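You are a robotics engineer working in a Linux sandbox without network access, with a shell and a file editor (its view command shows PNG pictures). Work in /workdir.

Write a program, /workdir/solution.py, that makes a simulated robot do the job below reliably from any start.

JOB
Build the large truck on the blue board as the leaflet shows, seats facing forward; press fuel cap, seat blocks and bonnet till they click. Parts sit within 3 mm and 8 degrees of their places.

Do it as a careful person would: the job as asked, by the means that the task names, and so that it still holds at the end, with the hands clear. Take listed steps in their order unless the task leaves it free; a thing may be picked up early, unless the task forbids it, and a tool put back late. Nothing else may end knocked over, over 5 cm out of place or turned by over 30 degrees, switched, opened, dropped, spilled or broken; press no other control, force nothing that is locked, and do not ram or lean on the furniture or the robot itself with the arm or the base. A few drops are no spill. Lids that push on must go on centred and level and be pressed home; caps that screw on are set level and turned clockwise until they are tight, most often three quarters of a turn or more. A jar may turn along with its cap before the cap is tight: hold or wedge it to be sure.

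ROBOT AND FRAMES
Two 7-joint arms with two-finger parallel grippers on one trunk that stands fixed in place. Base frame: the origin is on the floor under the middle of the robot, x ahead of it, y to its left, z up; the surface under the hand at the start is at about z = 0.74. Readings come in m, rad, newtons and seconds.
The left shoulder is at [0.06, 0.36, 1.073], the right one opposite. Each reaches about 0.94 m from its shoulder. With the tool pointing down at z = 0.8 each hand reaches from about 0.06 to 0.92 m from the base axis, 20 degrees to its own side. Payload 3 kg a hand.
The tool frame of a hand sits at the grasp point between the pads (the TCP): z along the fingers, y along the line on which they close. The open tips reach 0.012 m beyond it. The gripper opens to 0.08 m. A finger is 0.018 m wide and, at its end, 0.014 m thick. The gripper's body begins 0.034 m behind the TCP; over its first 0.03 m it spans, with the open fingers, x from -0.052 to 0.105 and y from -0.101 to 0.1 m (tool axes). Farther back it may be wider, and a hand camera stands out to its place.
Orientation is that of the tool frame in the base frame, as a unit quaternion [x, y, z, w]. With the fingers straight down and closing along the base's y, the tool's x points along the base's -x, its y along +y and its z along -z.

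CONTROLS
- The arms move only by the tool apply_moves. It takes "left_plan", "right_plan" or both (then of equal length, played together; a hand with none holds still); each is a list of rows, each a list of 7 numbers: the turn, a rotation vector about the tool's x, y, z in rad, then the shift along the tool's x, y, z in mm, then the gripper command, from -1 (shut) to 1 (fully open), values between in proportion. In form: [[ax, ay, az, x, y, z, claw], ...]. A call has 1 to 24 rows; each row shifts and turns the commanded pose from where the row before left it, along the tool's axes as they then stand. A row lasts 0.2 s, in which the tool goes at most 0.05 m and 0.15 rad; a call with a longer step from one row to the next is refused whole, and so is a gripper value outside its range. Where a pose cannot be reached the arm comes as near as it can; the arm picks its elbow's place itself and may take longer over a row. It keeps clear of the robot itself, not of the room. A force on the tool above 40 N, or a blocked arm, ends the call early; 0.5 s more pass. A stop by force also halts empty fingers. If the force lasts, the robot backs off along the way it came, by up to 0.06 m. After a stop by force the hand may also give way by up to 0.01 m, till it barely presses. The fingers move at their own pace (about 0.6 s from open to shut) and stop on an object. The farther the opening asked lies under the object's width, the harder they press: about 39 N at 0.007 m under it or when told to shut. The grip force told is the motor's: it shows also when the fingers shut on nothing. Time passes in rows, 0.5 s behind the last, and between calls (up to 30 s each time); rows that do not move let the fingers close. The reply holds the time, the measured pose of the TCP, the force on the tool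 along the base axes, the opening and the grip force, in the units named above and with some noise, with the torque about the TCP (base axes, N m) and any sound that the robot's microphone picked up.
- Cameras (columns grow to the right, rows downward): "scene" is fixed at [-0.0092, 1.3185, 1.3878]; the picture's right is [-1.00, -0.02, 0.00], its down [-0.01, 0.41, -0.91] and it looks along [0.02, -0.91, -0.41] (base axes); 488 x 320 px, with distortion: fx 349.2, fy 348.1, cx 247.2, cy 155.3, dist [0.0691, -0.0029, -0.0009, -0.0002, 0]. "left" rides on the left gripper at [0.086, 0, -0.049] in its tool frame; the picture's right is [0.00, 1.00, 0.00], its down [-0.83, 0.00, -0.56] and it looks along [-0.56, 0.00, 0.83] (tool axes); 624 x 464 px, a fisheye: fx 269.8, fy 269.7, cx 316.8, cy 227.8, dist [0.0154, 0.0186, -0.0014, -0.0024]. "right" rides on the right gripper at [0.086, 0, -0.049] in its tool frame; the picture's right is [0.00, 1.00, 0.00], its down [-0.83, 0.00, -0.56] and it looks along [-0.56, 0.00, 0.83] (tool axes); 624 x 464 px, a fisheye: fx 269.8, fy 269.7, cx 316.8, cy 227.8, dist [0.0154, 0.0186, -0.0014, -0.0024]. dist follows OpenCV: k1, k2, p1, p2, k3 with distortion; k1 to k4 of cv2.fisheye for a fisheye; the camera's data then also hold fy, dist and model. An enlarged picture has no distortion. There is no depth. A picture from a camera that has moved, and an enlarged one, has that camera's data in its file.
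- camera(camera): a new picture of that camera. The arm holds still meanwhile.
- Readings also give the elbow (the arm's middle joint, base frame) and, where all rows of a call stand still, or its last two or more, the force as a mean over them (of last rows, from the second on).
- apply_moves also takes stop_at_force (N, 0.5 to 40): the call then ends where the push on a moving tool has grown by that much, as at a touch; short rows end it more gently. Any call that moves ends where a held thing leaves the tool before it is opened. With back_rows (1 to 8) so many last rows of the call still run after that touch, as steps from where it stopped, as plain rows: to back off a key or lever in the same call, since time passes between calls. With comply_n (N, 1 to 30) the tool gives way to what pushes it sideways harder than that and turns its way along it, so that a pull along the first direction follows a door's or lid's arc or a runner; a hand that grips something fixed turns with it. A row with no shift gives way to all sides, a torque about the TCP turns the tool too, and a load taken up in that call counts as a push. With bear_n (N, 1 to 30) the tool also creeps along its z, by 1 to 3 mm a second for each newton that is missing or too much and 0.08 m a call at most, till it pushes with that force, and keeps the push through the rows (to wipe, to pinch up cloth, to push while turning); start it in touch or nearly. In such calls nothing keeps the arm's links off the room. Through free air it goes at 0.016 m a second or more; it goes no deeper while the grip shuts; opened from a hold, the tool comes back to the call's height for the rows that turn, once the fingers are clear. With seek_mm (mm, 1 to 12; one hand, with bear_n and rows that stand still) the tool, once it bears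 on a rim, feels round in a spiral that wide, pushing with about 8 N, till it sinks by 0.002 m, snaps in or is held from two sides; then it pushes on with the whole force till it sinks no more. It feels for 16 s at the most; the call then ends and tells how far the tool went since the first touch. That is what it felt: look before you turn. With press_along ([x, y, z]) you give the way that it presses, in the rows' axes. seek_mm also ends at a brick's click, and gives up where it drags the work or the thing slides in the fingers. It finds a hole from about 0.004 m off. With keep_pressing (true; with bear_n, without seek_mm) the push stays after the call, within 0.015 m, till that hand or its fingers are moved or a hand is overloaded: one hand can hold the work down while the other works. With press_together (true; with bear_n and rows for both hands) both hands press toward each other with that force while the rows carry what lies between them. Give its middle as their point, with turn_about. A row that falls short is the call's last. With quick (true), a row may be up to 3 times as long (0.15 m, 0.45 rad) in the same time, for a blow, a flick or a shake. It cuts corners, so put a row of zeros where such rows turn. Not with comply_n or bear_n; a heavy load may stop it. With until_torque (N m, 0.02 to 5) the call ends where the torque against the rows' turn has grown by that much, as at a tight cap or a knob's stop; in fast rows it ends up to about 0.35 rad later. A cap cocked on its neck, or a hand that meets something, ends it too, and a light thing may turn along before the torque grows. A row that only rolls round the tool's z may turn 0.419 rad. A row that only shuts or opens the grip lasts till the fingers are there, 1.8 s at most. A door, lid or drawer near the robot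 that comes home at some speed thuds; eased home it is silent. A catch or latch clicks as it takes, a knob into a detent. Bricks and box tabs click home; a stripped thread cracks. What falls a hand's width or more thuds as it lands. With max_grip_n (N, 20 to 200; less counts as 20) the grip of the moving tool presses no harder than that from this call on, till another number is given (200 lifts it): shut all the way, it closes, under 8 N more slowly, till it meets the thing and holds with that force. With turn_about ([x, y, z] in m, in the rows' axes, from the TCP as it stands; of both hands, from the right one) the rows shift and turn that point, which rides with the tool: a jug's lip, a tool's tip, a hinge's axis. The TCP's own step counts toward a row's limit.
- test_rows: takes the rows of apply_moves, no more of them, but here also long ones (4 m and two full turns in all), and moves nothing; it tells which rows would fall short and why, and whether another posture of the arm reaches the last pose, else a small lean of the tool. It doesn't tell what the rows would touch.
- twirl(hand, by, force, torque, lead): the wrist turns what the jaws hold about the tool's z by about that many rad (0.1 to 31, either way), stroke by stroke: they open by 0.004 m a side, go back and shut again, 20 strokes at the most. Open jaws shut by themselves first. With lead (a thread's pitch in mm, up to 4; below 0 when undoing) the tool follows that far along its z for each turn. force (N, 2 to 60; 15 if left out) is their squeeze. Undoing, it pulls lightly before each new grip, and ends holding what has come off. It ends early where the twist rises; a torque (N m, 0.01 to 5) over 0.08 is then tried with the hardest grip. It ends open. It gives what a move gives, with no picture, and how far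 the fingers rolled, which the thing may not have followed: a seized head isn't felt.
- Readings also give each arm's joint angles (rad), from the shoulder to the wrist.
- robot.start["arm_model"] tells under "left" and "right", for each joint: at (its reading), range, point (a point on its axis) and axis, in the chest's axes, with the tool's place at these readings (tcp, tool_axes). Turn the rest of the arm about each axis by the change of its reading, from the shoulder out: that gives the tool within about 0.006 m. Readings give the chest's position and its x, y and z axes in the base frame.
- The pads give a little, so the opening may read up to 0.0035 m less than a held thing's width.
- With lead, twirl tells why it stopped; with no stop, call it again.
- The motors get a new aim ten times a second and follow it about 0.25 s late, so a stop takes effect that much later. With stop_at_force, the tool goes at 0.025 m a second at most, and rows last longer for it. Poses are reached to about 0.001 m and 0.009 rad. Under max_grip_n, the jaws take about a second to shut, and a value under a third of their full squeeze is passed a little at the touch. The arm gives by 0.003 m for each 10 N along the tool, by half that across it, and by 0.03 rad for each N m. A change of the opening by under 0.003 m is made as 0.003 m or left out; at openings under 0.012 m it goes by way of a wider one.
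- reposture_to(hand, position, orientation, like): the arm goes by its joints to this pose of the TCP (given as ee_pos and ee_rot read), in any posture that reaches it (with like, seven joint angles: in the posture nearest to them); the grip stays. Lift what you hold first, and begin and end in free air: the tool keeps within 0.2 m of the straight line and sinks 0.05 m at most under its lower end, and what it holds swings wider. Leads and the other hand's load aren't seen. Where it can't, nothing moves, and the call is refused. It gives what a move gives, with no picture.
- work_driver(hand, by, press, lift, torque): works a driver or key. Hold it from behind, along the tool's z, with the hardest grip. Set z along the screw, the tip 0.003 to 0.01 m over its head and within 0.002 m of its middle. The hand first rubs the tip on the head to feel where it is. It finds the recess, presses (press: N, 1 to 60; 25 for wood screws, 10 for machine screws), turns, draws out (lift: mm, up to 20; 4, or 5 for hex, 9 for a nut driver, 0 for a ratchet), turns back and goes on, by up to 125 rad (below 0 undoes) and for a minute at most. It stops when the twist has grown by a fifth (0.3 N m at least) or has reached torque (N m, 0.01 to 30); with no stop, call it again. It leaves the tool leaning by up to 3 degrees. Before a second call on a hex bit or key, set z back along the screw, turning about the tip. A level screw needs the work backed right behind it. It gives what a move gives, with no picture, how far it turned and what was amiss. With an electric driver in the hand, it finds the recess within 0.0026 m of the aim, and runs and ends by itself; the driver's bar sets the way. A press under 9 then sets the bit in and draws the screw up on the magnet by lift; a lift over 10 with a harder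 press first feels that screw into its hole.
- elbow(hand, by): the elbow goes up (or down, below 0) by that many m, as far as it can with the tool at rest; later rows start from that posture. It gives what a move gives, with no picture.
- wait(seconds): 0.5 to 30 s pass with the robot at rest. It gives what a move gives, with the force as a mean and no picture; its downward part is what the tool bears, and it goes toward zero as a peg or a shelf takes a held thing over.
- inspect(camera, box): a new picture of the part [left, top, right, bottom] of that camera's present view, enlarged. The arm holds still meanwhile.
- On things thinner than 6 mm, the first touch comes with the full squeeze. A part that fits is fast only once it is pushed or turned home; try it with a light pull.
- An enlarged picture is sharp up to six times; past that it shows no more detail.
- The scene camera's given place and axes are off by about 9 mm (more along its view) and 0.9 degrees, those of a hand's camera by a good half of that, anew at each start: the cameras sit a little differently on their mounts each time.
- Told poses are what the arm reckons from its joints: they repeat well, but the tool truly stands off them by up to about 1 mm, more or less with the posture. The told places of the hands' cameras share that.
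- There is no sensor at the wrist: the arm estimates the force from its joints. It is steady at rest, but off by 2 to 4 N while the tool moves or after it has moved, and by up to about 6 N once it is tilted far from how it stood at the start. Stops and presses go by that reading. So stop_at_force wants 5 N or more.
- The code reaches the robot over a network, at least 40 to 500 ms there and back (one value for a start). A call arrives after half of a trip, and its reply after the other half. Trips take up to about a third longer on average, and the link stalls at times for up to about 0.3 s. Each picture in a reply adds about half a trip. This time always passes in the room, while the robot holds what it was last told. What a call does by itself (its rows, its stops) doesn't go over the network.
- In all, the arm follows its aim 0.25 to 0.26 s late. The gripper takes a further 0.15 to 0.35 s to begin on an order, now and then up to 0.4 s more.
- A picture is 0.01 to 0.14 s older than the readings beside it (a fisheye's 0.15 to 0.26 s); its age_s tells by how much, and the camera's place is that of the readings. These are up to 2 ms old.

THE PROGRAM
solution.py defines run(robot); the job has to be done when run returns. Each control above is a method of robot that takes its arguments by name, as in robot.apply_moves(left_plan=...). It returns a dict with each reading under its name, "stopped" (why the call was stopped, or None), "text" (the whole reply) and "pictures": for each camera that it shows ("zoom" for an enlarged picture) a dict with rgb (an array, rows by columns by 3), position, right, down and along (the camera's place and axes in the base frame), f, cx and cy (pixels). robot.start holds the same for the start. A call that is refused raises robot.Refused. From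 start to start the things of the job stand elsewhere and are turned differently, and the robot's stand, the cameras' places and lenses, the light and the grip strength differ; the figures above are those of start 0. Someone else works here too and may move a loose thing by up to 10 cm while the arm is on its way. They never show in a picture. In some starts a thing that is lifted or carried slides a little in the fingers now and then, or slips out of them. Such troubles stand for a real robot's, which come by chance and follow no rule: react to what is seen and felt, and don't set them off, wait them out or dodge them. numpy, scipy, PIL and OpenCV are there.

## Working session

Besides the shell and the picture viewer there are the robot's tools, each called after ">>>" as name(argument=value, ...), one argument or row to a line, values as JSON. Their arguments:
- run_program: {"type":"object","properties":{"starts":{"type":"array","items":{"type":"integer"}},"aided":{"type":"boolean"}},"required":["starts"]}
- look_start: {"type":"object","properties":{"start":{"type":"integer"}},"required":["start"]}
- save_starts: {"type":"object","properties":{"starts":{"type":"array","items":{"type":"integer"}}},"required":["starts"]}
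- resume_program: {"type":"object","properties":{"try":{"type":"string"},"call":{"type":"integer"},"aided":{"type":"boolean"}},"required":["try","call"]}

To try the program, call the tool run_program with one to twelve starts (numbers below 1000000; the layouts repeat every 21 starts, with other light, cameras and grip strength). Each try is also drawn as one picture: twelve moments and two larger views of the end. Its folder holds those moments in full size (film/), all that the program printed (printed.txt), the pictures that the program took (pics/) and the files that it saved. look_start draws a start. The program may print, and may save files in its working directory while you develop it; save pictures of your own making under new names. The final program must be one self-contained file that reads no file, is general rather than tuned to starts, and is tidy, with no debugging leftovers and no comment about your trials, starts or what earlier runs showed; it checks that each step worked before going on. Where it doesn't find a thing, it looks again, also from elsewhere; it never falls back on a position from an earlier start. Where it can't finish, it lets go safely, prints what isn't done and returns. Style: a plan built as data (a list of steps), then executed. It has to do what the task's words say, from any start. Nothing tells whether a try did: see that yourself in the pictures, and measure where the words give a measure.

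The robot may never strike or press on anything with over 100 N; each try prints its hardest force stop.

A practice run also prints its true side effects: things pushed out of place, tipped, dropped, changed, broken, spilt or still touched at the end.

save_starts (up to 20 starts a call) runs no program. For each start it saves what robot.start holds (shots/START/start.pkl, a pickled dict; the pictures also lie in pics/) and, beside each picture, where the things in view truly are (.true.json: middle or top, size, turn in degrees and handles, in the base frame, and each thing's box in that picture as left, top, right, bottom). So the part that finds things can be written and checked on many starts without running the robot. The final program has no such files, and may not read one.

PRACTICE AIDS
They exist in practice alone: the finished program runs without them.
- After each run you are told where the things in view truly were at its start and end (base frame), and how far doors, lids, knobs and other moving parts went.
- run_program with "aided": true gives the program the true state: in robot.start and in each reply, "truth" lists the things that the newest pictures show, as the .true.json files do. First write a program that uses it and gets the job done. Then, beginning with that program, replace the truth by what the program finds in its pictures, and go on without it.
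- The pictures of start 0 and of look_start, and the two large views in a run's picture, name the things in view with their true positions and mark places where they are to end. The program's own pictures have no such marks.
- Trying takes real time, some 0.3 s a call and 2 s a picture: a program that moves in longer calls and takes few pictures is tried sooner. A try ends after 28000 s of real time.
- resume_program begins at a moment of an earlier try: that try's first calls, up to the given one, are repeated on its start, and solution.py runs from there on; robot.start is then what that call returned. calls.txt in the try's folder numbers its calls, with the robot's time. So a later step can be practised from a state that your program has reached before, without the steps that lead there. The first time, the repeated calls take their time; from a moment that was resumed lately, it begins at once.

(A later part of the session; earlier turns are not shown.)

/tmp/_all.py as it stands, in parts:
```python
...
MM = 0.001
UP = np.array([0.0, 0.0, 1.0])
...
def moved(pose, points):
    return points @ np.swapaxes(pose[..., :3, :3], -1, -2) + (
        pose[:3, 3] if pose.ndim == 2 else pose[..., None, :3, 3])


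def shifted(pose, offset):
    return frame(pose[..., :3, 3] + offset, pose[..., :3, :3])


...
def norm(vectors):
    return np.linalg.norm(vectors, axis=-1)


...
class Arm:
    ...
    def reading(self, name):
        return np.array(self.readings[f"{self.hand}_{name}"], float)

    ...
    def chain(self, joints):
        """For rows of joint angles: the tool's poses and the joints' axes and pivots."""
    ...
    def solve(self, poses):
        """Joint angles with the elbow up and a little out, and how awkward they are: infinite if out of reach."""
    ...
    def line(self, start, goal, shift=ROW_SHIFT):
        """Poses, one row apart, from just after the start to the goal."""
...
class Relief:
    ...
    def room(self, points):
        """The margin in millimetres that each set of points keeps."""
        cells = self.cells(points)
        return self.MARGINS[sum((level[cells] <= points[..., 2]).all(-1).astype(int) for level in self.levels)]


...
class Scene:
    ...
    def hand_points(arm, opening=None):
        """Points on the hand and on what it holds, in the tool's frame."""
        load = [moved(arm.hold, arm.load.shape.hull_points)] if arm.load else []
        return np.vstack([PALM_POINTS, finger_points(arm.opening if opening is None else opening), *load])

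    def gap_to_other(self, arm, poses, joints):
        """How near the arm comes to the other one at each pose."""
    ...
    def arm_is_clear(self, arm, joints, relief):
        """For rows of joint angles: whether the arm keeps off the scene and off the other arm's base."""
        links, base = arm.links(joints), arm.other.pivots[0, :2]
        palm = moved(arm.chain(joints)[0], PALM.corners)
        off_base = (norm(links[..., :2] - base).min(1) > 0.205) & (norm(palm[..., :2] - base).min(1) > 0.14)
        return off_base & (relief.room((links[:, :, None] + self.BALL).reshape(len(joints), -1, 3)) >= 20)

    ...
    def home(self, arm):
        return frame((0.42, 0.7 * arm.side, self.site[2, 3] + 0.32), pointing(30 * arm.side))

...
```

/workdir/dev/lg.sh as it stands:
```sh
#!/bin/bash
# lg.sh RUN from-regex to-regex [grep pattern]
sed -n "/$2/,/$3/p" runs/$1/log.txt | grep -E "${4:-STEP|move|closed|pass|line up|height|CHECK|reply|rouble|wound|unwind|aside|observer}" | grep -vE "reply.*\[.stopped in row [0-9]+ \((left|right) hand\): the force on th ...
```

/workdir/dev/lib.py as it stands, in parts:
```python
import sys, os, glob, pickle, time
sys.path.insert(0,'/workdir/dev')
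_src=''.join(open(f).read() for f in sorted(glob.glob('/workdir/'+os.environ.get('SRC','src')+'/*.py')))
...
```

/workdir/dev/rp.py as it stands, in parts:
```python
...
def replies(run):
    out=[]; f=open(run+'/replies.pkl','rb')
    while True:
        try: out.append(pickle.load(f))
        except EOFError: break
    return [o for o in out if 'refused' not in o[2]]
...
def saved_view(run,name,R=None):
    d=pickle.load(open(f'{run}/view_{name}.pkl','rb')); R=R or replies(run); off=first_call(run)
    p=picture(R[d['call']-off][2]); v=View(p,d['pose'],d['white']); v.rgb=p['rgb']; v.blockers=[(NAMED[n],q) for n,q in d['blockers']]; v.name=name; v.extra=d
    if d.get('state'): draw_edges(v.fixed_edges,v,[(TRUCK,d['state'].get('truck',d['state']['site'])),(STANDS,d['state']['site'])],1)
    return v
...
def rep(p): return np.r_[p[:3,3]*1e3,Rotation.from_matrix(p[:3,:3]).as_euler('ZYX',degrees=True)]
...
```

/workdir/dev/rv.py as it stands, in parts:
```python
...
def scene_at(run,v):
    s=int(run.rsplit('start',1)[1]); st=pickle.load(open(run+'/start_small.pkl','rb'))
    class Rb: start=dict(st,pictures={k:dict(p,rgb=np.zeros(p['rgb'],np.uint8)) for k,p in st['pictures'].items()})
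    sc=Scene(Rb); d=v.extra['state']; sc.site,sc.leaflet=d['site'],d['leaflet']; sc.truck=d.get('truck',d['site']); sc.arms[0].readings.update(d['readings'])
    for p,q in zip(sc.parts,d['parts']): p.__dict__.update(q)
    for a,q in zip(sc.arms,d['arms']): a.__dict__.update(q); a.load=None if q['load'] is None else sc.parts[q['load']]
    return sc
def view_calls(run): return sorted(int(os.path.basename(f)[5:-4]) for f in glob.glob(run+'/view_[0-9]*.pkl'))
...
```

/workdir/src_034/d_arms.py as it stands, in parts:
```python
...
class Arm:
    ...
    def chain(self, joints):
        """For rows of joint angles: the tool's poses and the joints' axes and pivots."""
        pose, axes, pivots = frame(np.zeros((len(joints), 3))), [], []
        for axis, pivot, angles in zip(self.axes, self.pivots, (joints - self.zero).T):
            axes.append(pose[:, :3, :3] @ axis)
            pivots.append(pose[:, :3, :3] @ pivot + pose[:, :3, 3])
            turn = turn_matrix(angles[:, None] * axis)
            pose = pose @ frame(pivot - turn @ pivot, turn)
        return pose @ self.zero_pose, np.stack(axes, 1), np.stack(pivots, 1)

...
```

>>> run_program(
  starts=[889,17],
)

```text
start 889: the program ran to its end; ended at 899 s after 378 calls; force stops 0; side effects: none; picture: runs/038_start889/film.png
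truly, at the start (base frame, m): black dashboard middle [0.588, 0.142, 0.772], turned -172.0 degrees; green truck seat middle [0.364, -0.139, 0.76], turned -71.0 degrees; green truck seat middle [0.383, 0.262, 0.768], turned -106.0 degrees; green truck seat middle [0.273, -0.184, 0.765], turned 69.0 degrees; green truck seat middle [0.417, -0.279, 0.767], turned 15.0 degrees; grey engine block middle [0.608, -0.36, 0.752], turned 96.0 degrees; truck windscreen middle [0.355, 0.297, 0.773], turned -90.0 degrees; cab back panel middle [0.355, 0.209, 0.774], turned -90.0 degrees; cab door panel middle [0.55, 0.27, 0.781], turned -90.0 degrees; cab door panel middle [0.55, 0.16, 0.781], turned -90.0 degrees; cab door panel middle [0.485, 0.27, 0.781], turned -90.0 degrees; cab door panel middle [0.485, 0.16, 0.781], turned -90.0 degrees; cab roof middle [0.346, -0.468, 0.756], turned -73.0 degrees; large spare tyre middle [0.557, -0.451, 0.755], turned 110.0 degrees; red fuel cap middle [0.251, -0.323, 0.747], turned -137.0 degrees; slotted seat block middle [0.381, -0.347, 0.754], turned -179.0 degrees
truly, at the end (base frame, m): black dashboard middle [0.588, 0.142, 0.772], turned -172.0 degrees; green truck seat middle [0.364, -0.139, 0.76], turned -71.0 degrees; green truck seat middle [0.383, 0.262, 0.768], turned -106.0 degrees; green truck seat middle [0.273, -0.184, 0.765], turned 69.0 degrees; green truck seat middle [0.407, -0.278, 0.76], turned -177.0 degrees; grey engine block middle [0.608, -0.36, 0.752], turned 96.0 degrees; truck windscreen middle [0.355, 0.297, 0.773], turned -90.0 degrees; cab back panel middle [0.355, 0.209, 0.774], turned -90.0 degrees; cab door panel middle [0.55, 0.27, 0.781], turned -90.0 degrees; cab door panel middle [0.55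, 0.16, 0.781], turned -90.0 degrees; cab door panel middle [0.485, 0.27, 0.781], turned -90.0 degrees; cab door panel middle [0.485, 0.16, 0.781], turned -90.0 degrees; cab roof middle [0.346, -0.468, 0.756], turned -73.0 degrees; large spare tyre middle [0.557, -0.451, 0.755], turned 110.0 degrees; red fuel cap middle [0.414, 0.003, 0.818], turned -163.0 degrees; slotted seat block middle [0.381, -0.347, 0.754], turned -179.0 degrees
fuel cap: the left hand has no clear way
seat block: the seat block was not where it had been
seat block: no camera gets a view of the place
seat block: no camera gets a view of the place
seat block: no camera gets a view of the place
seat block: no camera gets a view of the place
seat block: no camera gets a view of the place
seat block: no camera gets a view of the place
seat block: no camera gets a view of the place
seat block: no camera gets a view of the place
seat block: no camera gets a view of the place
seat block: no camera gets a view of the place
seat block: no camera gets a view of the place
seat block: no camera gets a view of the place
withdrawing: the left hand has no clear way
withdrawing: the right hand has no clear way
2 built, t 899 real 1057 cpu 483

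start 17: the program ran to its end; ended at 542 s after 111 calls; force stops 0; side effects: none; picture: runs/038_start17/film.png
truly, at the start (base frame, m): black dashboard middle [0.405, 0.197, 0.772], turned -90.0 degrees; green truck seat middle [0.405, 0.145, 0.76], turned 3.0 degrees; green truck seat middle [0.53, -0.239, 0.76], turned -23.0 degrees; green truck seat middle [0.67, 0.092, 0.755], turned 149.0 degrees; green truck seat middle [0.394, 0.041, 0.772], turned 3.0 degrees; grey engine block middle [0.626, -0.467, 0.754], turned -117.0 degrees; truck windscreen middle [0.405, 0.346, 0.774], turned -90.0 degrees; cab back panel middle [0.405, 0.259, 0.774], turned -90.0 degrees; cab door panel middle [0.6, 0.32, 0.781], turned -90.0 degrees; cab door panel middle [0.6, 0.21, 0.781], turned -90.0 degrees; cab door panel middle [0.535, 0.32, 0.781], turned -90.0 degrees; cab door panel middle [0.535, 0.21, 0.781], turned -90.0 degrees; cab roof middle [0.402, -0.373, 0.756], turned -90.0 degrees; large spare tyre middle [0.63, -0.338, 0.755], turned -133.0 degrees; red fuel cap middle [0.32, -0.096, 0.752], turned 121.0 degrees; slotted seat block middle [0.529, -0.304, 0.754], turned 88.0 degrees
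truly, at the end (base frame, m): black dashboard middle [0.405, 0.197, 0.772], turned -90.0 degrees; green truck seat middle [0.405, 0.145, 0.76], turned 3.0 degrees; green truck seat middle [0.53, -0.239, 0.76], turned -23.0 degrees; green truck seat middle [0.67, 0.092, 0.755], turned 149.0 degrees; green truck seat middle [0.394, 0.041, 0.772], turned 3.0 degrees; grey engine block middle [0.626, -0.467, 0.754], turned -117.0 degrees; truck windscreen middle [0.405, 0.346, 0.774], turned -90.0 degrees; cab back panel middle [0.405, 0.259, 0.774], turned -90.0 degrees; cab door panel middle [0.6, 0.32, 0.781], turned -90.0 degrees; cab door panel middle [0.6, 0.21, 0.781], turned -90.0 degrees; cab door panel middle [0.535, 0.32, 0.781], turned -90.0 degrees; cab door panel middle [0.535, 0.21, 0.781], turned -90.0 degrees; cab roof middle [0.402, -0.373, 0.756], turned -90.0 degrees; large spare tyre middle [0.63, -0.338, 0.755], turned -133.0 degrees; red fuel cap middle [0.317, -0.165, 0.752], turned -123.0 degrees; slotted seat block middle [0.529, -0.304, 0.754], turned 88.0 degrees
fuel cap: toppled
fuel cap: no camera gets a view of the place
fuel cap: no camera gets a view of the place
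fuel cap: no camera gets a view of the place
fuel cap: no camera gets a view of the place
fuel cap: no camera gets a view of the place
fuel cap: no camera gets a view of the place
fuel cap: no camera gets a view of the place
fuel cap: no camera gets a view of the place
fuel cap: no camera gets a view of the place
fuel cap: no camera gets a view of the place
fuel cap: no camera gets a view of the place
withdrawing: the left hand has no clear way
0 built, t 542 real 734 cpu 419
```

```bash
cd /workdir; export OMP_NUM_THREADS=1; W=200 dev/lg.sh 038_start17 "STEP 0" "STEP 20" "." | grep -v " look " | head -30 | cut -c1-190; python3 dev/rp.py runs/038_start17 62 111 -j | cut -c1-170 | awk 'NR<16 || NR>44'
```

```text
[59] === STEP 0 fuel cap
[62] refit fuel cap 0.5 [-0.0 -0.4 -0.1 -7.7 -11.9 -13.06]
[64] refit fuel cap 0.4 [-0.5 -0.2 -0.3 -46.4 36.9 1.03]
[64] joint 0.6 [-0.1 0.3 -0.2 -0.8 3.1 -11 ] [61.0 -195.1 0.1 -9.7 -0.2 -0.2 ]
[64] move 3.1 [('left', 17, (0, 0), ([-0., 0., 16., -90., -0., -180.]))]
[68] refit fuel cap 0.4 [-0.1 -0.0 0.4 -4.8 -3.2 1.89]
[68] joint 0.5 [0.0 -0.0 0.0 -2.2 0.1 -7.75] [61.0 -195.0 0.1 -10.1 -0.3 -0.18]
[70] closed 16.2 16.8 [-0.1 0 -0.4 0 1.5 0 ] 18.5
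[75] TOPPLE fuel cap [141.3 -164.3 29 169.5 -0.2 -70.28]
[77] Trouble toppled 
[77] --- again 0 fuel cap
[84] no vantage 1 <run_path>.Trouble: the left hand has no clear way
[86] identify fuel cap True 0.6 [130.3 -197.5 14.2 30.4 0.4 179.82]
[86] no vantage 1 <run_path>.Trouble: the left hand has no clear way
[86] no vantage 1.2 <run_path>.Trouble: the left hand has no clear way
[89] refit fuel cap 0.6 [0.4 -0.3 0.3 1.8 9.9 -2.68]
[89] no vantage 1 <run_path>.Trouble: the left hand has no clear way
[89] no vantage 1.2 <run_path>.Trouble: the left hand has no clear way
[89] no vantage 1.3 <run_path>.Trouble: the left hand has no clear way
[89] Trouble no camera gets a view of the place 
[89] --- again 0 fuel cap
[89] no vantage 1 <run_path>.Trouble: the left hand has no clear way
[89] no vantage 1.2 <run_path>.Trouble: the left hand has no clear way
[91] refit fuel cap 0.6 [0.2 -0.1 0.1 2.2 -0.1 -1.15]
[91] no vantage 1 <run_path>.Trouble: the left hand has no clear way
[91] no vantage 1.2 <run_path>.Trouble: the left hand has no clear way
[91] no vantage 1.3 <run_path>.Trouble: the left hand has no clear way
[91] Trouble no camera gets a view of the place 
[91] --- again 0 fuel cap
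[91] no vantage 1 <run_path>.Trouble: the left hand has no clear way
62 inspect r
63 apply_m r t166.1 n8 p[306.4  -9.4 812.8] lean20.0 yaw120.0 F[-1. -2. -0.] o79.9 q[ 0.72  0.28  0.28  2.47 -0.65  0.68 -0.53]  right joints allow a turn about the tool'
64 inspect r
65 apply_m l t176.1 n1 p[670.2  81.2 949.1] lean20.3 yaw30.0 F[-1. -0.  1.] o23.4 q[-0.24  0.81  0.83  1.44 -0.28  1.31  1.09]  left joints allow a turn about the tool's 
66 apply_m r t182.7 n23 p[ 419.2 -700.8 1066.5] lean0.2 yaw-30.3 F[-2. -0. -0.] o79.9 q[-0.14 -0.18 -0.6   2.25 -0.12  1.04 -0.14]  right joints allow a turn about the to
67 apply_m l t185.6 n11 p[318.8 -94.5 798.1] lean0.4 yaw-9.8 F[ 1. -1. -0.] o23.4 q[ 0.22  0.62  0.77  2.24 -0.82  0.58  1.44]  left joints allow a turn about the tool's 
68 inspect l
69 apply_m l t188.4 n9 p[319.7 -94.1 762.2] lean0.7 yaw-10.2 F[ 1. -1.  1.] o23.4 q[ 0.29  0.7   0.67  2.21 -0.9   0.52  1.48] stop_at_force=10 left joints allow a turn a
70 apply_m l t189.8 n2 p[319.5 -94.1 762.3] lean0.7 yaw-10.2 F[ 1. -1.  1.] o16.2 q[ 0.29  0.7   0.67  2.21 -0.9   0.52  1.48] max_grip_n=20 left joints allow a turn abou
71 apply_m l t192.3 n9 p[320.2 -94.  787.4] lean0.7 yaw-10.2 F[ 1. -2.  1.] o16.2 q[ 0.24  0.64  0.73  2.24 -0.83  0.55  1.44] stop_at_force=9 left joints allow a turn ab
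72 apply_m l t198.5 n24 p[ 329.6 -145.2  829.2] lean46.0 yaw-128.7 F[1. 1. 0.] o16.2 q[ 0.59  0.55  0.63  2.2  -1.75  0.91  0.33]  left joints allow a turn about the tool
73 apply_m l t201.5 n12 p[ 334.9 -171.5  829.4] lean70.2 yaw169.5 F[-1.  1.  2.] o16.2 q[ 0.89  0.65  0.47  2.13 -1.95  1.31 -0.52]  left joints allow a turn about the to
74 apply_m l t203.0 n4 p[ 335.6 -171.6  793.5] lean70.2 yaw168.9 F[-0.  2.  2.] o16.2 q[ 0.89  0.75  0.46  2.09 -2.    1.34 -0.48]  left joints allow a turn about the too
75 apply_m l t204.4 n3 p[ 334.7 -171.9  780. ] lean70.3 yaw169.3 F[-1.  1.  2.] o16.2 q[ 0.9   0.78  0.45  2.08 -2.02  1.35 -0.46] stop_at_force=8.0 left joints allow a t
76 apply_m l t205.6 n1 p[ 334.8 -171.9  780. ] lean70.4 yaw169.5 F[-1.  1.  2.] o36.2 q[ 0.9   0.78  0.45  2.08 -2.02  1.35 -0.46]  left joints allow a turn about the too
106 apply_m r t480.0 n2 p[ 369.7 -195.1  869.1] lean34.9 yaw150.2 F[ 0.  1. -3.] o79.9 q[ 0.36  0.06 -0.05  2.59  0.53  1.   -2.72]  right joints allow a turn about the t
107 inspect r
108 apply_m r t511.3 n2 p[ 369.5 -195.3  867.4] lean34.7 yaw149.5 F[-1.  1. -2.] o79.9 q[ 0.36  0.06 -0.05  2.6   0.53  0.99 -2.71]  right joints allow a turn about the t
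109 inspect r
110 apply_m r t540.8 n24 p[ 414.2 -644.7 1041.4] lean4.2 yaw-10.3 F[-1.  2. -2.] o79.9 q[-0.37 -0.21 -0.29  2.37 -0.08  1.06 -0.43]  right joints allow a turn about the t
111 apply_m r t542.3 n4 p[ 419.7 -701.1 1063.9] lean0.4 yaw-29.8 F[-1.  2.  0.] o79.9 q[-0.43 -0.15 -0.32  2.25 -0.06  1.04 -0.2 ]  right joints allow a turn about the to
```

```bash
cd /workdir; export OMP_NUM_THREADS=1; W=200 dev/lg.sh 038_start889 "STEP 0" "STEP 20" "STEP|move|closed|rouble|aside|identify|put down|TOPPLE|topple|wound|unwind|swing|vantage|no view|again" | cut -c1-170 | head -50
```

```text
[62] === STEP 0 fuel cap
[69] move 7.6 [('left', 17, (0, 0), ([-3., 5., 18., -60., 15., -180.]))]
[77] closed 16.0 16.8 [0.2 0 0.0 -0 -1.4 0 ] 17.8
[80] Trouble the left hand has no clear way 
[80] --- again 0 fuel cap
[96] === STEP 1 seat block
[101] move 6.6 [('right', 30, (0, 0), ([-5., 0., 24., 0., -30., 180.]))]
[107] Trouble the seat block was not where it had been 
[107] --- again 1 seat block
[120] identify seat block True 0.5 [180.3 73.0 0.2 122.2 0.0 0.41]
[125] move 4.1 [('left', 30, (0, 0), ([8., 0., 23., -180., -15., -180.]))]
[133] closed 29.5 30.0 [0.5 -0 -0.4 0 -6.0 -0 ] 18.9
[139] no vantage 1 <run_path>.Trouble: no camera gets a view of the place
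[154] === STEP 2 seat block
[154] unwind left [-1.8 -0.6 2.5 1.8 0.2 0.9 -0.89]
[160] no vantage 1 <run_path>.Trouble: the left hand has no clear way
[160] unwind left [-2.0 -0.4 2.7 1.7 -0.0 1.1 -0.75]
[166] no vantage 1.2 <run_path>.Trouble: the left hand has no clear way
[166] unwind left [-2.0 -0.4 2.7 1.7 -0.0 1.1 -0.75]
[172] no vantage 1.3 <run_path>.Trouble: the left hand has no clear way
[172] Trouble no camera gets a view of the place 
[172] --- again 2 seat block
[172] unwind left [-2.0 -0.4 2.7 1.7 -0.0 1.1 -0.75]
[178] no vantage 1 <run_path>.Trouble: the left hand has no clear way
[178] unwind left [-2.0 -0.4 2.7 1.7 -0.0 1.1 -0.75]
[184] no vantage 1.2 <run_path>.Trouble: the left hand has no clear way
[184] unwind left [-2.0 -0.4 2.7 1.7 -0.0 1.1 -0.75]
[190] no vantage 1.3 <run_path>.Trouble: the left hand has no clear way
[190] Trouble no camera gets a view of the place 
[190] --- again 2 seat block
[190] unwind left [-2.0 -0.4 2.7 1.7 -0.0 1.1 -0.75]
[196] no vantage 1 <run_path>.Trouble: the left hand has no clear way
[196] unwind left [-2.0 -0.4 2.7 1.7 -0.0 1.1 -0.75]
[202] no vantage 1.2 <run_path>.Trouble: the left hand has no clear way
[202] unwind left [-2.0 -0.4 2.7 1.7 -0.0 1.1 -0.75]
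[208] no vantage 1.3 <run_path>.Trouble: the left hand has no clear way
[208] Trouble no camera gets a view of the place 
[208] --- again 2 seat block
[208] unwind left [-2.0 -0.4 2.7 1.7 -0.0 1.1 -0.75]
[214] no vantage 1 <run_path>.Trouble: the left hand has no clear way
[214] unwind left [-2.0 -0.4 2.7 1.7 -0.0 1.1 -0.75]
[220] no vantage 1.2 <run_path>.Trouble: the left hand has no clear way
[220] unwind left [-2.0 -0.4 2.7 1.7 -0.0 1.1 -0.75]
[226] no vantage 1.3 <run_path>.Trouble: the left hand has no clear way
[226] Trouble no camera gets a view of the place 
[226] --- again 2 seat block
[226] unwind left [-2.0 -0.4 2.7 1.7 -0.0 1.1 -0.75]
[232] no vantage 1 <run_path>.Trouble: the left hand has no clear way
[232] unwind left [-2.0 -0.4 2.7 1.7 -0.0 1.1 -0.75]
[238] no vantage 1.2 <run_path>.Trouble: the left hand has no clear way
```

```bash
cd /workdir; export OMP_NUM_THREADS=1; python3 dev/rp.py runs/038_start889 66 160 -j | grep -v inspect | sed 's/ *\(left\|right\) joints allow.*//; s/apply_m //; s/ F\[[^]]*\]//; s/stop_at_force/sf/' | cut -c1-140 | awk '$1<=96 || $1>=120'; python3 dev/rp.py runs/038_start889 370 380 -j | sed 's/ *\(left\|right\) joints allow.*//' | cut -c1-140 | tail -3; grep -c REFUSED runs/038_start889/log.txt
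```

```text
66 r t175.3 n24 p[ 306.8 -254.6  858.7] lean20.1 yaw29.9 o80.0 q[-0.54 -0.35  1.08  2.89  0.39  0.83 -0.38]
67 r t176.1 n1 p[ 306.8 -254.6  858.7] lean20.1 yaw29.9 o80.0 q[-0.54 -0.35  1.08  2.89  0.39  0.82 -0.38]
68 r t177.9 n5 p[ 305.9 -255.1  808.2] lean20.0 yaw30.0 o80.0 q[-0.94  0.07  1.31  2.89 -0.21  0.59  0.05]
70 l t183.4 n1 p[628.8   0.8 949.6] lean20.0 yaw0.2 o23.8 q[ 0.    0.85  0.76  1.3  -0.34  1.47  0.74]
71 r t188.2 n13 p[ 419.3 -700.5 1065. ] lean0.3 yaw-30.1 o80.0 q[-1.35 -0.18  0.57  2.26  0.12  1.04 -0.32]
72 l t193.4 n22 p[ 251.8 -319.4  794.1] lean15.8 yaw-157.8 o23.8 q[ 0.45  1.31  1.09  1.47 -0.96  1.01 -1.1 ]
73 elbow l t194.9 n0 p[ 252.1 -319.8  794.5] lean16.0 yaw-157.5 o23.8 q[ 0.75  0.98  0.62  1.52 -0.32  0.78 -1.39] by=0.1
74 l t196.2 n3 p[ 253.1 -322.2  792.8] lean15.9 yaw-157.7 o23.8 q[ 0.75  0.99  0.61  1.5  -0.32  0.79 -1.39]
76 l t198.8 n8 p[ 245.6 -325.8  758.6] lean15.8 yaw-156.8 o23.8 q[ 0.79  1.06  0.58  1.49 -0.34  0.72 -1.37] sf=10
77 l t200.5 n2 p[ 245.7 -325.7  758.6] lean15.8 yaw-156.8 o16.0 q[ 0.79  1.05  0.58  1.49 -0.34  0.72 -1.37] max_grip_n=20
78 l t203.4 n11 p[ 246.  -325.7  788.2] lean15.8 yaw-156.8 o16.0 q[ 0.77  1.    0.61  1.51 -0.33  0.76 -1.36] sf=9
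79 l t207.7 n24 p[ 195.1 -333.3  835.1] lean29.8 yaw-84.2 o16.0 q[ 0.74  0.88  0.65  1.69  0.05  0.59 -0.34]  left hand out of reach, approa
80 l t208.6 n20 p[ 195.1 -333.4  835.2] lean29.8 yaw-84.2 o16.0 q[ 0.74  0.88  0.65  1.69  0.05  0.59 -0.34]  left hand out of reach, approa
81 l t214.1 n18 p[408.6   2.6 860.3] lean15.3 yaw179.9 o16.0 q[-0.28  0.56  1.02  2.24 -0.41  0.84 -2.12]
82 l t215.4 n3 p[408.6   2.6 852.5] lean15.1 yaw-179.7 o16.0 q[-0.26  0.57  1.    2.25 -0.42  0.82 -2.1 ]
83 l t216.2 n1 p[408.3   2.9 849.4] lean14.9 yaw179.8 o16.0 q[-0.26  0.58  0.99  2.24 -0.43  0.82 -2.1 ] sf=8.0
84 r t220.8 n18 p[ 269.2  -24.1 1023.4] lean34.9 yaw60.1 o80.0 q[ 0.1  -1.07  1.07  2.88  1.52  0.8  -1.01]
85 elbow r t222.5 n0 p[ 269.   -24.1 1023.7] lean34.9 yaw60.1 o80.0 q[ 0.64 -0.64  0.59  2.93  1.07  0.27 -0.79] by=0.1
86 r t223.9 n4 p[269.3 -23.6 998.6] lean35.2 yaw59.6 o80.0 q[ 0.72 -0.5   0.56  2.93  1.2   0.12 -0.9 ]
89 l t227.1 n4 p[407.7   2.8 839.4] lean15.1 yaw-179.8 o16.0 q[-0.24  0.6   0.97  2.25 -0.45  0.8  -2.09] sf=8.0
92 l t230.8 n10 p[408.4   3.3 831. ] lean15.4 yaw179.9 o16.0 q[-0.22  0.62  0.95  2.24 -0.46  0.8  -2.09] sf=6
93 l t234.1 n17 p[408.1   3.1 826.2] lean15.4 yaw179.9 o16.0 q[-0.21  0.63  0.93  2.23 -0.47  0.79 -2.09] sf=18 heard:snap
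94 l t235.3 n1 p[408.4   3.2 827.3] lean15.5 yaw179.8 o21.0 q[-0.22  0.63  0.94  2.24 -0.47  0.79 -2.09]
95 l t236.8 n4 p[411.9   3.6 841.5] lean15.5 yaw179.8 o21.0 q[-0.25  0.6   0.97  2.23 -0.44  0.81 -2.11] sf=15
96 l t238.0 n3 p[417.2   3.3 860.6] lean15.5 yaw179.8 o21.0 q[-0.28  0.58  1.01  2.22 -0.41  0.85 -2.13]
121 r t310.8 n24 p[ 413.9 -304.   860.3] lean32.1 yaw84.0 o37.5 q[ 0.74  0.05 -0.75  2.65  0.71  0.88 -2.06]
122 r t312.6 n6 p[ 392.2 -323.4  848.1] lean35.0 yaw120.0 o37.5 q[ 0.67  0.08 -0.74  2.67  0.7   0.93 -2.76]
124 r t318.2 n20 p[ 402.6 -299.6  825.7] lean20.0 yaw-0.0 o37.5 q[ 1.03  0.18 -0.83  2.65  0.28  0.74 -0.06]
126 l t320.7 n1 p[ 419.7  699.9 1064.5] lean0.3 yaw30.3 o37.0 q[-1.78 -0.27  0.97  2.25  0.25  1.06 -0.42]
127 r t325.6 n12 p[ 418.9 -699.8 1065.9] lean0.1 yaw-29.9 o37.5 q[ 0.54 -0.45 -1.19  2.24 -0.46  1.13  0.12]
128 l t331.4 n24 p[ 364.9 -312.7  822.5] lean15.4 yaw-125.1 o37.0 q[-1.48 -1.22  2.31  1.07  0.58  1.26 -1.21]
129 l t332.2 n1 p[ 365.4 -313.1  823.7] lean15.2 yaw-125.0 o37.0 q[-1.48 -1.22  2.31  1.07  0.59  1.26 -1.21]
130 l t333.7 n4 p[ 368.1 -314.5  802.2] lean15.3 yaw-125.1 o37.0 q[-1.5  -1.26  2.32  1.04  0.6   1.25 -1.21]
132 l t336.3 n8 p[ 373.6 -306.6  768.9] lean14.8 yaw-124.4 o37.0 q[-1.51 -1.29  2.33  1.06  0.62  1.19 -1.21] sf=10
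133 l t337.9 n2 p[ 373.5 -306.6  769. ] lean14.6 yaw-124.5 o29.5 q[-1.51 -1.29  2.34  1.06  0.62  1.19 -1.22] max_grip_n=20
134 l t339.8 n5 p[ 361.8 -303.7  770.5] lean14.6 yaw-124.5 o29.5 q[-1.47 -1.27  2.33  1.13  0.63  1.17 -1.22] sf=8.0
135 l t343.6 n16 p[ 362.1 -304.3  815.8] lean14.6 yaw-124.5 o29.5 q[-1.45 -1.2   2.3   1.16  0.61  1.22 -1.23] sf=9
136 l t346.6 n11 p[492.1 -55.2 864.8] lean14.7 yaw-89.8 o29.5 q[-1.41 -0.92  2.07  1.83  0.68  1.1  -1.18]
137 elbow l t348.1 n0 p[492.3 -55.  865.2] lean14.7 yaw-89.8 o29.5 q[-1.78 -0.61  2.54  1.87  0.2   0.95 -0.89] by=0.1
138 l t349.4 n3 p[492.4 -56.2 851.7] lean14.7 yaw-89.8 o29.5 q[-1.74 -0.66  2.49  1.86  0.26  0.94 -0.92]
139 l t351.4 n7 p[491.9 -55.9 820. ] lean14.2 yaw-89.8 o29.5 q[-1.76 -0.72  2.52  1.87  0.3   0.87 -0.94] sf=8.0
140 r t357.0 n21 p[ 621.6   26.2 1066.2] lean19.9 yaw29.8 o37.5 q[ 0.86  0.83 -0.54  0.87  0.36  1.87 -0.06]
141 r t358.4 n4 p[ 620.6   25.5 1042.9] lean20.4 yaw30.2 o37.5 q[ 0.88  0.82 -0.53  0.95  0.36  1.81 -0.08]
144 l t361.6 n4 p[492.9 -56.6 810. ] lean15.1 yaw-89.8 o29.5 q[-1.73 -0.77  2.48  1.84  0.35  0.9  -0.96] sf=8.0
147 l t365.4 n10 p[493.6 -57.1 804.9] lean14.7 yaw-90.0 o29.5 q[-1.74 -0.78  2.49  1.83  0.37  0.9  -0.98] sf=6
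148 l t367.2 n9 p[493.4 -57.  804.6] lean14.8 yaw-90.0 o29.5 q[-1.74 -0.78  2.49  1.83  0.37  0.9  -0.98] sf=11
149 l t369.7 n11 p[493.1 -57.  802.2] lean14.6 yaw-89.8 o29.5 q[-1.73 -0.78  2.49  1.84  0.37  0.89 -0.98] sf=8.0
150 l t372.4 n17 p[493.  -57.4 800.6] lean14.5 yaw-89.9 o29.5 q[-1.73 -0.79  2.49  1.84  0.38  0.88 -0.98] sf=18 heard:snap
151 l t373.6 n1 p[493.  -57.5 800.6] lean14.5 yaw-89.9 o33.5 q[-1.73 -0.79  2.49  1.84  0.38  0.88 -0.98]
152 l t374.9 n3 p[492.6 -61.2 815.1] lean14.5 yaw-89.9 o33.5 q[-1.72 -0.77  2.47  1.83  0.37  0.91 -0.97] sf=15
153 l t376.4 n3 p[493.  -66.4 834.9] lean14.5 yaw-89.9 o33.5 q[-1.81 -0.69  2.58  1.82  0.23  0.93 -0.89]
154 l t377.3 n1 p[493.  -66.5 839.9] lean14.5 yaw-89.9 o33.5 q[-1.81 -0.68  2.57  1.83  0.23  0.93 -0.89]
155 l t384.9 n6 p[492.9 -66.4 899.5] lean14.5 yaw-89.9 o33.5 q[-1.91 -0.53  2.68  1.82  0.07  1.03 -0.81]
156 l t387.0 n7 p[492.  -66.4 958.9] lean14.5 yaw-89.9 o33.5 q[-2.01 -0.42  2.79  1.79 -0.03  1.14 -0.75]
157 l t387.9 n7 p[492.3 -66.4 961.4] lean14.5 yaw-89.9 o33.5 q[-2.01 -0.42  2.79  1.79 -0.03  1.15 -0.75]  left hand out of reach, approache
158 l t388.9 n7 p[492.3 -66.4 961.2] lean14.5 yaw-89.9 o33.5 q[-2.01 -0.42  2.79  1.79 -0.03  1.15 -0.75]  left hand out of reach, approache
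159 l t389.8 n7 p[492.3 -66.4 961.2] lean14.5 yaw-89.9 o33.5 q[-2.01 -0.42  2.79  1.79 -0.03  1.15 -0.75]  left hand out of reach, approache
160 l t390.7 n7 p[492.3 -66.4 961.2] lean14.5 yaw-89.9 o33.5 q[-2.01 -0.42  2.79  1.79 -0.03  1.15 -0.75]  left hand out of reach, approache
376 apply_m l t887.7 n7 p[492.3 -66.4 961.2] lean14.5 yaw-89.9 F[ 0.  2. -2.] o33.5 q[-2.01 -0.42  2.79  1.79 -0.03  1.15 -0.75]  left hand 
377 apply_m r t895.5 n7 p[ 620.8   25.3 1103.2] lean20.3 yaw30.2 F[ 1.  0. -2.] o37.5 q[ 0.5   0.86  0.23  0.65 -0.13  2.    0.12]
378 apply_m r t899.1 n23 p[ 620.9   25.2 1103.1] lean20.4 yaw30.2 F[ 1.  0. -2.] o37.5 q[ 0.5   0.86  0.23  0.65 -0.13  2.    0.12]
0
```

```bash
cd /workdir; export OMP_NUM_THREADS=1 OPENBLAS_NUM_THREADS=1; cat > /tmp/d4.py <<'E'
import sys; sys.path.insert(0,'/workdir/dev')
from rv import *
import warnings; warnings.filterwarnings("ignore","Gimbal")
def why(sc,arm,goal):
    start,points,relief=arm.pose,sc.hand_points(arm),sc.relief()
    print(arm.hand,'at',rep(start).round(),'gap now',sc.gap_to_other(arm,start[None],arm.reading('joint angles')[None]).round(3),'q',arm.reading('joint angles'),'usual',arm.solve(start[None]))
    for lift in (0,0.1,0.2,0.3):
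        level=min(start[2,3],goal[2,3])+lift
        first,last=(shifted(p,max(0,level-p[2,3])*UP) for p in (start,goal))
        across=arm.line(first,last); poses=np.array(arm.line(start,first,30*MM)+across+arm.line(last,goal,25*MM))
        j,aw=arm.solve(poses); leaving=norm(poses[:,:3,3]-start[:3,3])<0.1
        print('  lift',lift,'room',relief.room(moved(np.array(across),points)).min(),''.join('l' if l else 'u' if np.isinf(a) else 'c' if not c else '.' for l,a,c in zip(leaving,aw,sc.arm_is_clear(arm,j,relief))),'gap',(sc.gap_to_other(arm,poses,j)*1e3).round().astype(int)[::2])
    for name,pose in (('here',arm.pose),('home',sc.home(arm))):
        (usual,),(aw,)=arm.solve(pose[None]); j=np.linspace(arm.reading('joint angles'),usual,40); P=arm.chain(j)[0]
        print('  swing',name,aw,'room',relief.room(moved(shifted(P,-0.03*UP),points)).min(),'clear',sc.arm_is_clear(arm,j,relief).all(),'gap',sc.gap_to_other(arm,P,j).min().round(3),'zmin',P[:,2,3].min().round(3),'xmin',P[:,0,3].min().round(2))
for run,call in (('runs/038_start17',111),('runs/038_start889',160)):
    R=replies(run); C=[c for c in view_calls(run) if c<=call]; v=saved_view(run,C[-1],R); sc=scene_at(run,v); sc.arms[0].readings.update(R[call][2])
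    for a in sc.arms: a.load=a.hold=None
    print(run)
    for a in sc.arms: why(sc,a,sc.home(a))
E
python3 /tmp/d4.py | sed 's/array//g' | cut -c1-220
```

```text
runs/038_start17
left at [ 299. -166.  792.  -11.  -70. -179.] gap now [0.27] q [ 0.93  0.74  0.48  2.14 -1.96  1.39 -0.44] usual (([[ 0.92,  0.74,  0.49,  2.14, -1.96,  1.4 , -0.44]]), ([0.38]))
  lift 0 room 20 lllll.......uuuuuuuuuuuuuuu............ gap [265 288 337 390 420 449 456 444 493 516 430 531 505 481 477 492 520 557 598 620]
  lift 0.1 room 20 llll..........uuuuuuuuuuuuuuu............. gap [250 249 265 312 364 393 420 466 451 489 483 468 520 513 474 461 470 496 532 575 620]
  lift 0.2 room 20 lllcccc..........uuuuuuuuuuuuuu.............. gap [250 244 244 244 288 323 354 383 423 421 424 444 478 523 523 478 452 451 472 507 549 596 620]
  lift 0.3 room 20 lllccccccc..........uuuuuuuuuuuu................. gap [250 244 244 244 236 221 248 284 319 366 407 429 463 505 537 532 485 444 432 445 473 514 561 612 620]
  swing here 0.38427142481978865 room 0 clear False gap 0.265 zmin 0.792 xmin 0.3
  swing home 0.0011069027340697018 room 0 clear False gap 0.266 zmin 0.792 xmin 0.3
right at [ 420. -701. 1064.  150.   -0.  180.] gap now [0.35] q [-0.43 -0.15 -0.32  2.25 -0.06  1.04 -0.2 ] usual (([[-1.33, -0.17,  0.55,  2.25,  0.1 ,  1.04, -0.31]]), ([0.]))
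  lift 0 room 20 lll gap [345 344]
  lift 0.1 room 20 lll..llll gap [340 331 327 333 344]
  lift 0.2 room 20 lll.........llll gap [339 330 329 335 329 327 330 338]
  lift 0.3 room 20 lll.................llll gap [339 331 329 334 345 364 352 338 330 327 330 338]
  swing here 0.0009926805274971453 room 20 clear True gap 0.345 zmin 1.064 xmin 0.42
  swing home 0.0011173657916634997 room 20 clear True gap 0.344 zmin 1.064 xmin 0.42
runs/038_start889
left at [ 492.  -66.  961.   90.  -15. -180.] gap now [-0.06] q [-2.01 -0.42  2.79  1.79 -0.03  1.15 -0.75] usual (([[ 0.35,  0.45,  0.55,  1.78, -0.41,  1.21, -0.51]]), ([0.02]))
  lift 0 room 20 lll................. gap [-62 -58 -20  42 101 169 237 310 389 426]
  lift 0.1 room 20 lll.................... gap [ -84 -111 -106  -79    1   68  137  203  273  349  404  426]
  lift 0.2 room 20 lll.......................... gap [ -87 -109  -68  -56  -58   -4   59  117  170  237  311  370  411  416  426]
  lift 0.3 room 20 lll.................................. gap [ -86 -110  -71  -57  -61  -50  -36   11   85  127  170  238  311  372  415  410  411  416  426]
  swing here 0.017185294284556646 room 20 clear True gap -0.104 zmin 0.961 xmin 0.48
  swing home 0.0011149538732425802 room 20 clear True gap -0.074 zmin 0.962 xmin 0.42
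right at [ 621.   26. 1043. -150.  -20.  180.] gap now [-0.06] q [ 0.88  0.82 -0.53  0.95  0.36  1.81 -0.08] usual (([[ 0.3 ,  0.82,  0.55,  0.96, -0.31,  1.8 ,  0.22]]), ([0.67]))
  lift 0 room 20 lll................ gap [-50 -34 -36 -32  15  91 172 258 320 346]
  lift 0.1 room 20 lllu..................... gap [-39 -42  22 -18 -28  -8  50 112 195 282 335 340 346]
  lift 0.2 room 20 llluuuuu........................ gap [-38 -37 -30  53  53  15  31  72  95 161 233 302 334 333 336 343]
  lift 0.3 room 20 llluuuuuuuuuuu.......................... gap [-38 -39 -24  52  55  72  92 107 118 149 171 212 240 305 343 339 334 333 336 343]
  swing here 0.667539031156706 room 20 clear True gap -0.076 zmin 1.006 xmin 0.61
  swing home 0.001107194557804571 room 20 clear True gap -0.064 zmin 1.043 xmin 0.42
```

```bash
cd /workdir; ls; ls src dev; wc -l src/*; md5sum final_034.py solution.py
```

```text
dev
final_034.py
pics
runs
shots
solution.py
src
src_034
start0
dev:
base.py
build.py
cal0.py
cal1.py
cal2.py
drift.py
drop_hook.py
ed.py
f.sh
found0.pkl
found1.pkl
found2.pkl
found3.pkl
found4.pkl
found5.pkl
found6.pkl
found7.pkl
found8.pkl
found9.pkl
jj.py
lg.sh
lib.py
lint.py
m0.py
m1.py
main_drop.py
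main_exp.py
main_push.py
main_survey.py
main_topple.py
mk_replay.py
mv.py
obs.py
ortho.py
poses.pkl
ps.py
rec.py
rp.py
rv.py
sheet.py
st.sh
sv.py
t_889.py
t_absent.py
t_alike.py
t_cal.py
t_cal2.py
t_cal3.py
t_cal4.py
t_cmp.py
t_find.py
t_leaf.py
t_loc.py
t_lost.py
t_mc.py
t_plan.py
t_rest.py
t_review.py
t_target.py
tri.py
tri2.py
tri3.py
v.py
x0.npy
x1.npy
x1l.npy
zz.py

src:
a_geometry.py
b_models.py
c_vision.py
d_arms.py
e_scene.py
f_setup.py
g_search.py
h_grasps.py
i_skills.py
j_plan.py
   269 src/a_geometry.py
   119 src/b_models.py
   275 src/c_vision.py
   271 src/d_arms.py
   319 src/e_scene.py
   141 src/f_setup.py
   268 src/g_search.py
   372 src/h_grasps.py
   416 src/i_skills.py
   185 src/j_plan.py
  2635 total
c10d8a5a6d7bd25c931452a2f4ceaddb  final_034.py
79d8e2c5ae5596eb9c383ebd47382688  solution.py
```

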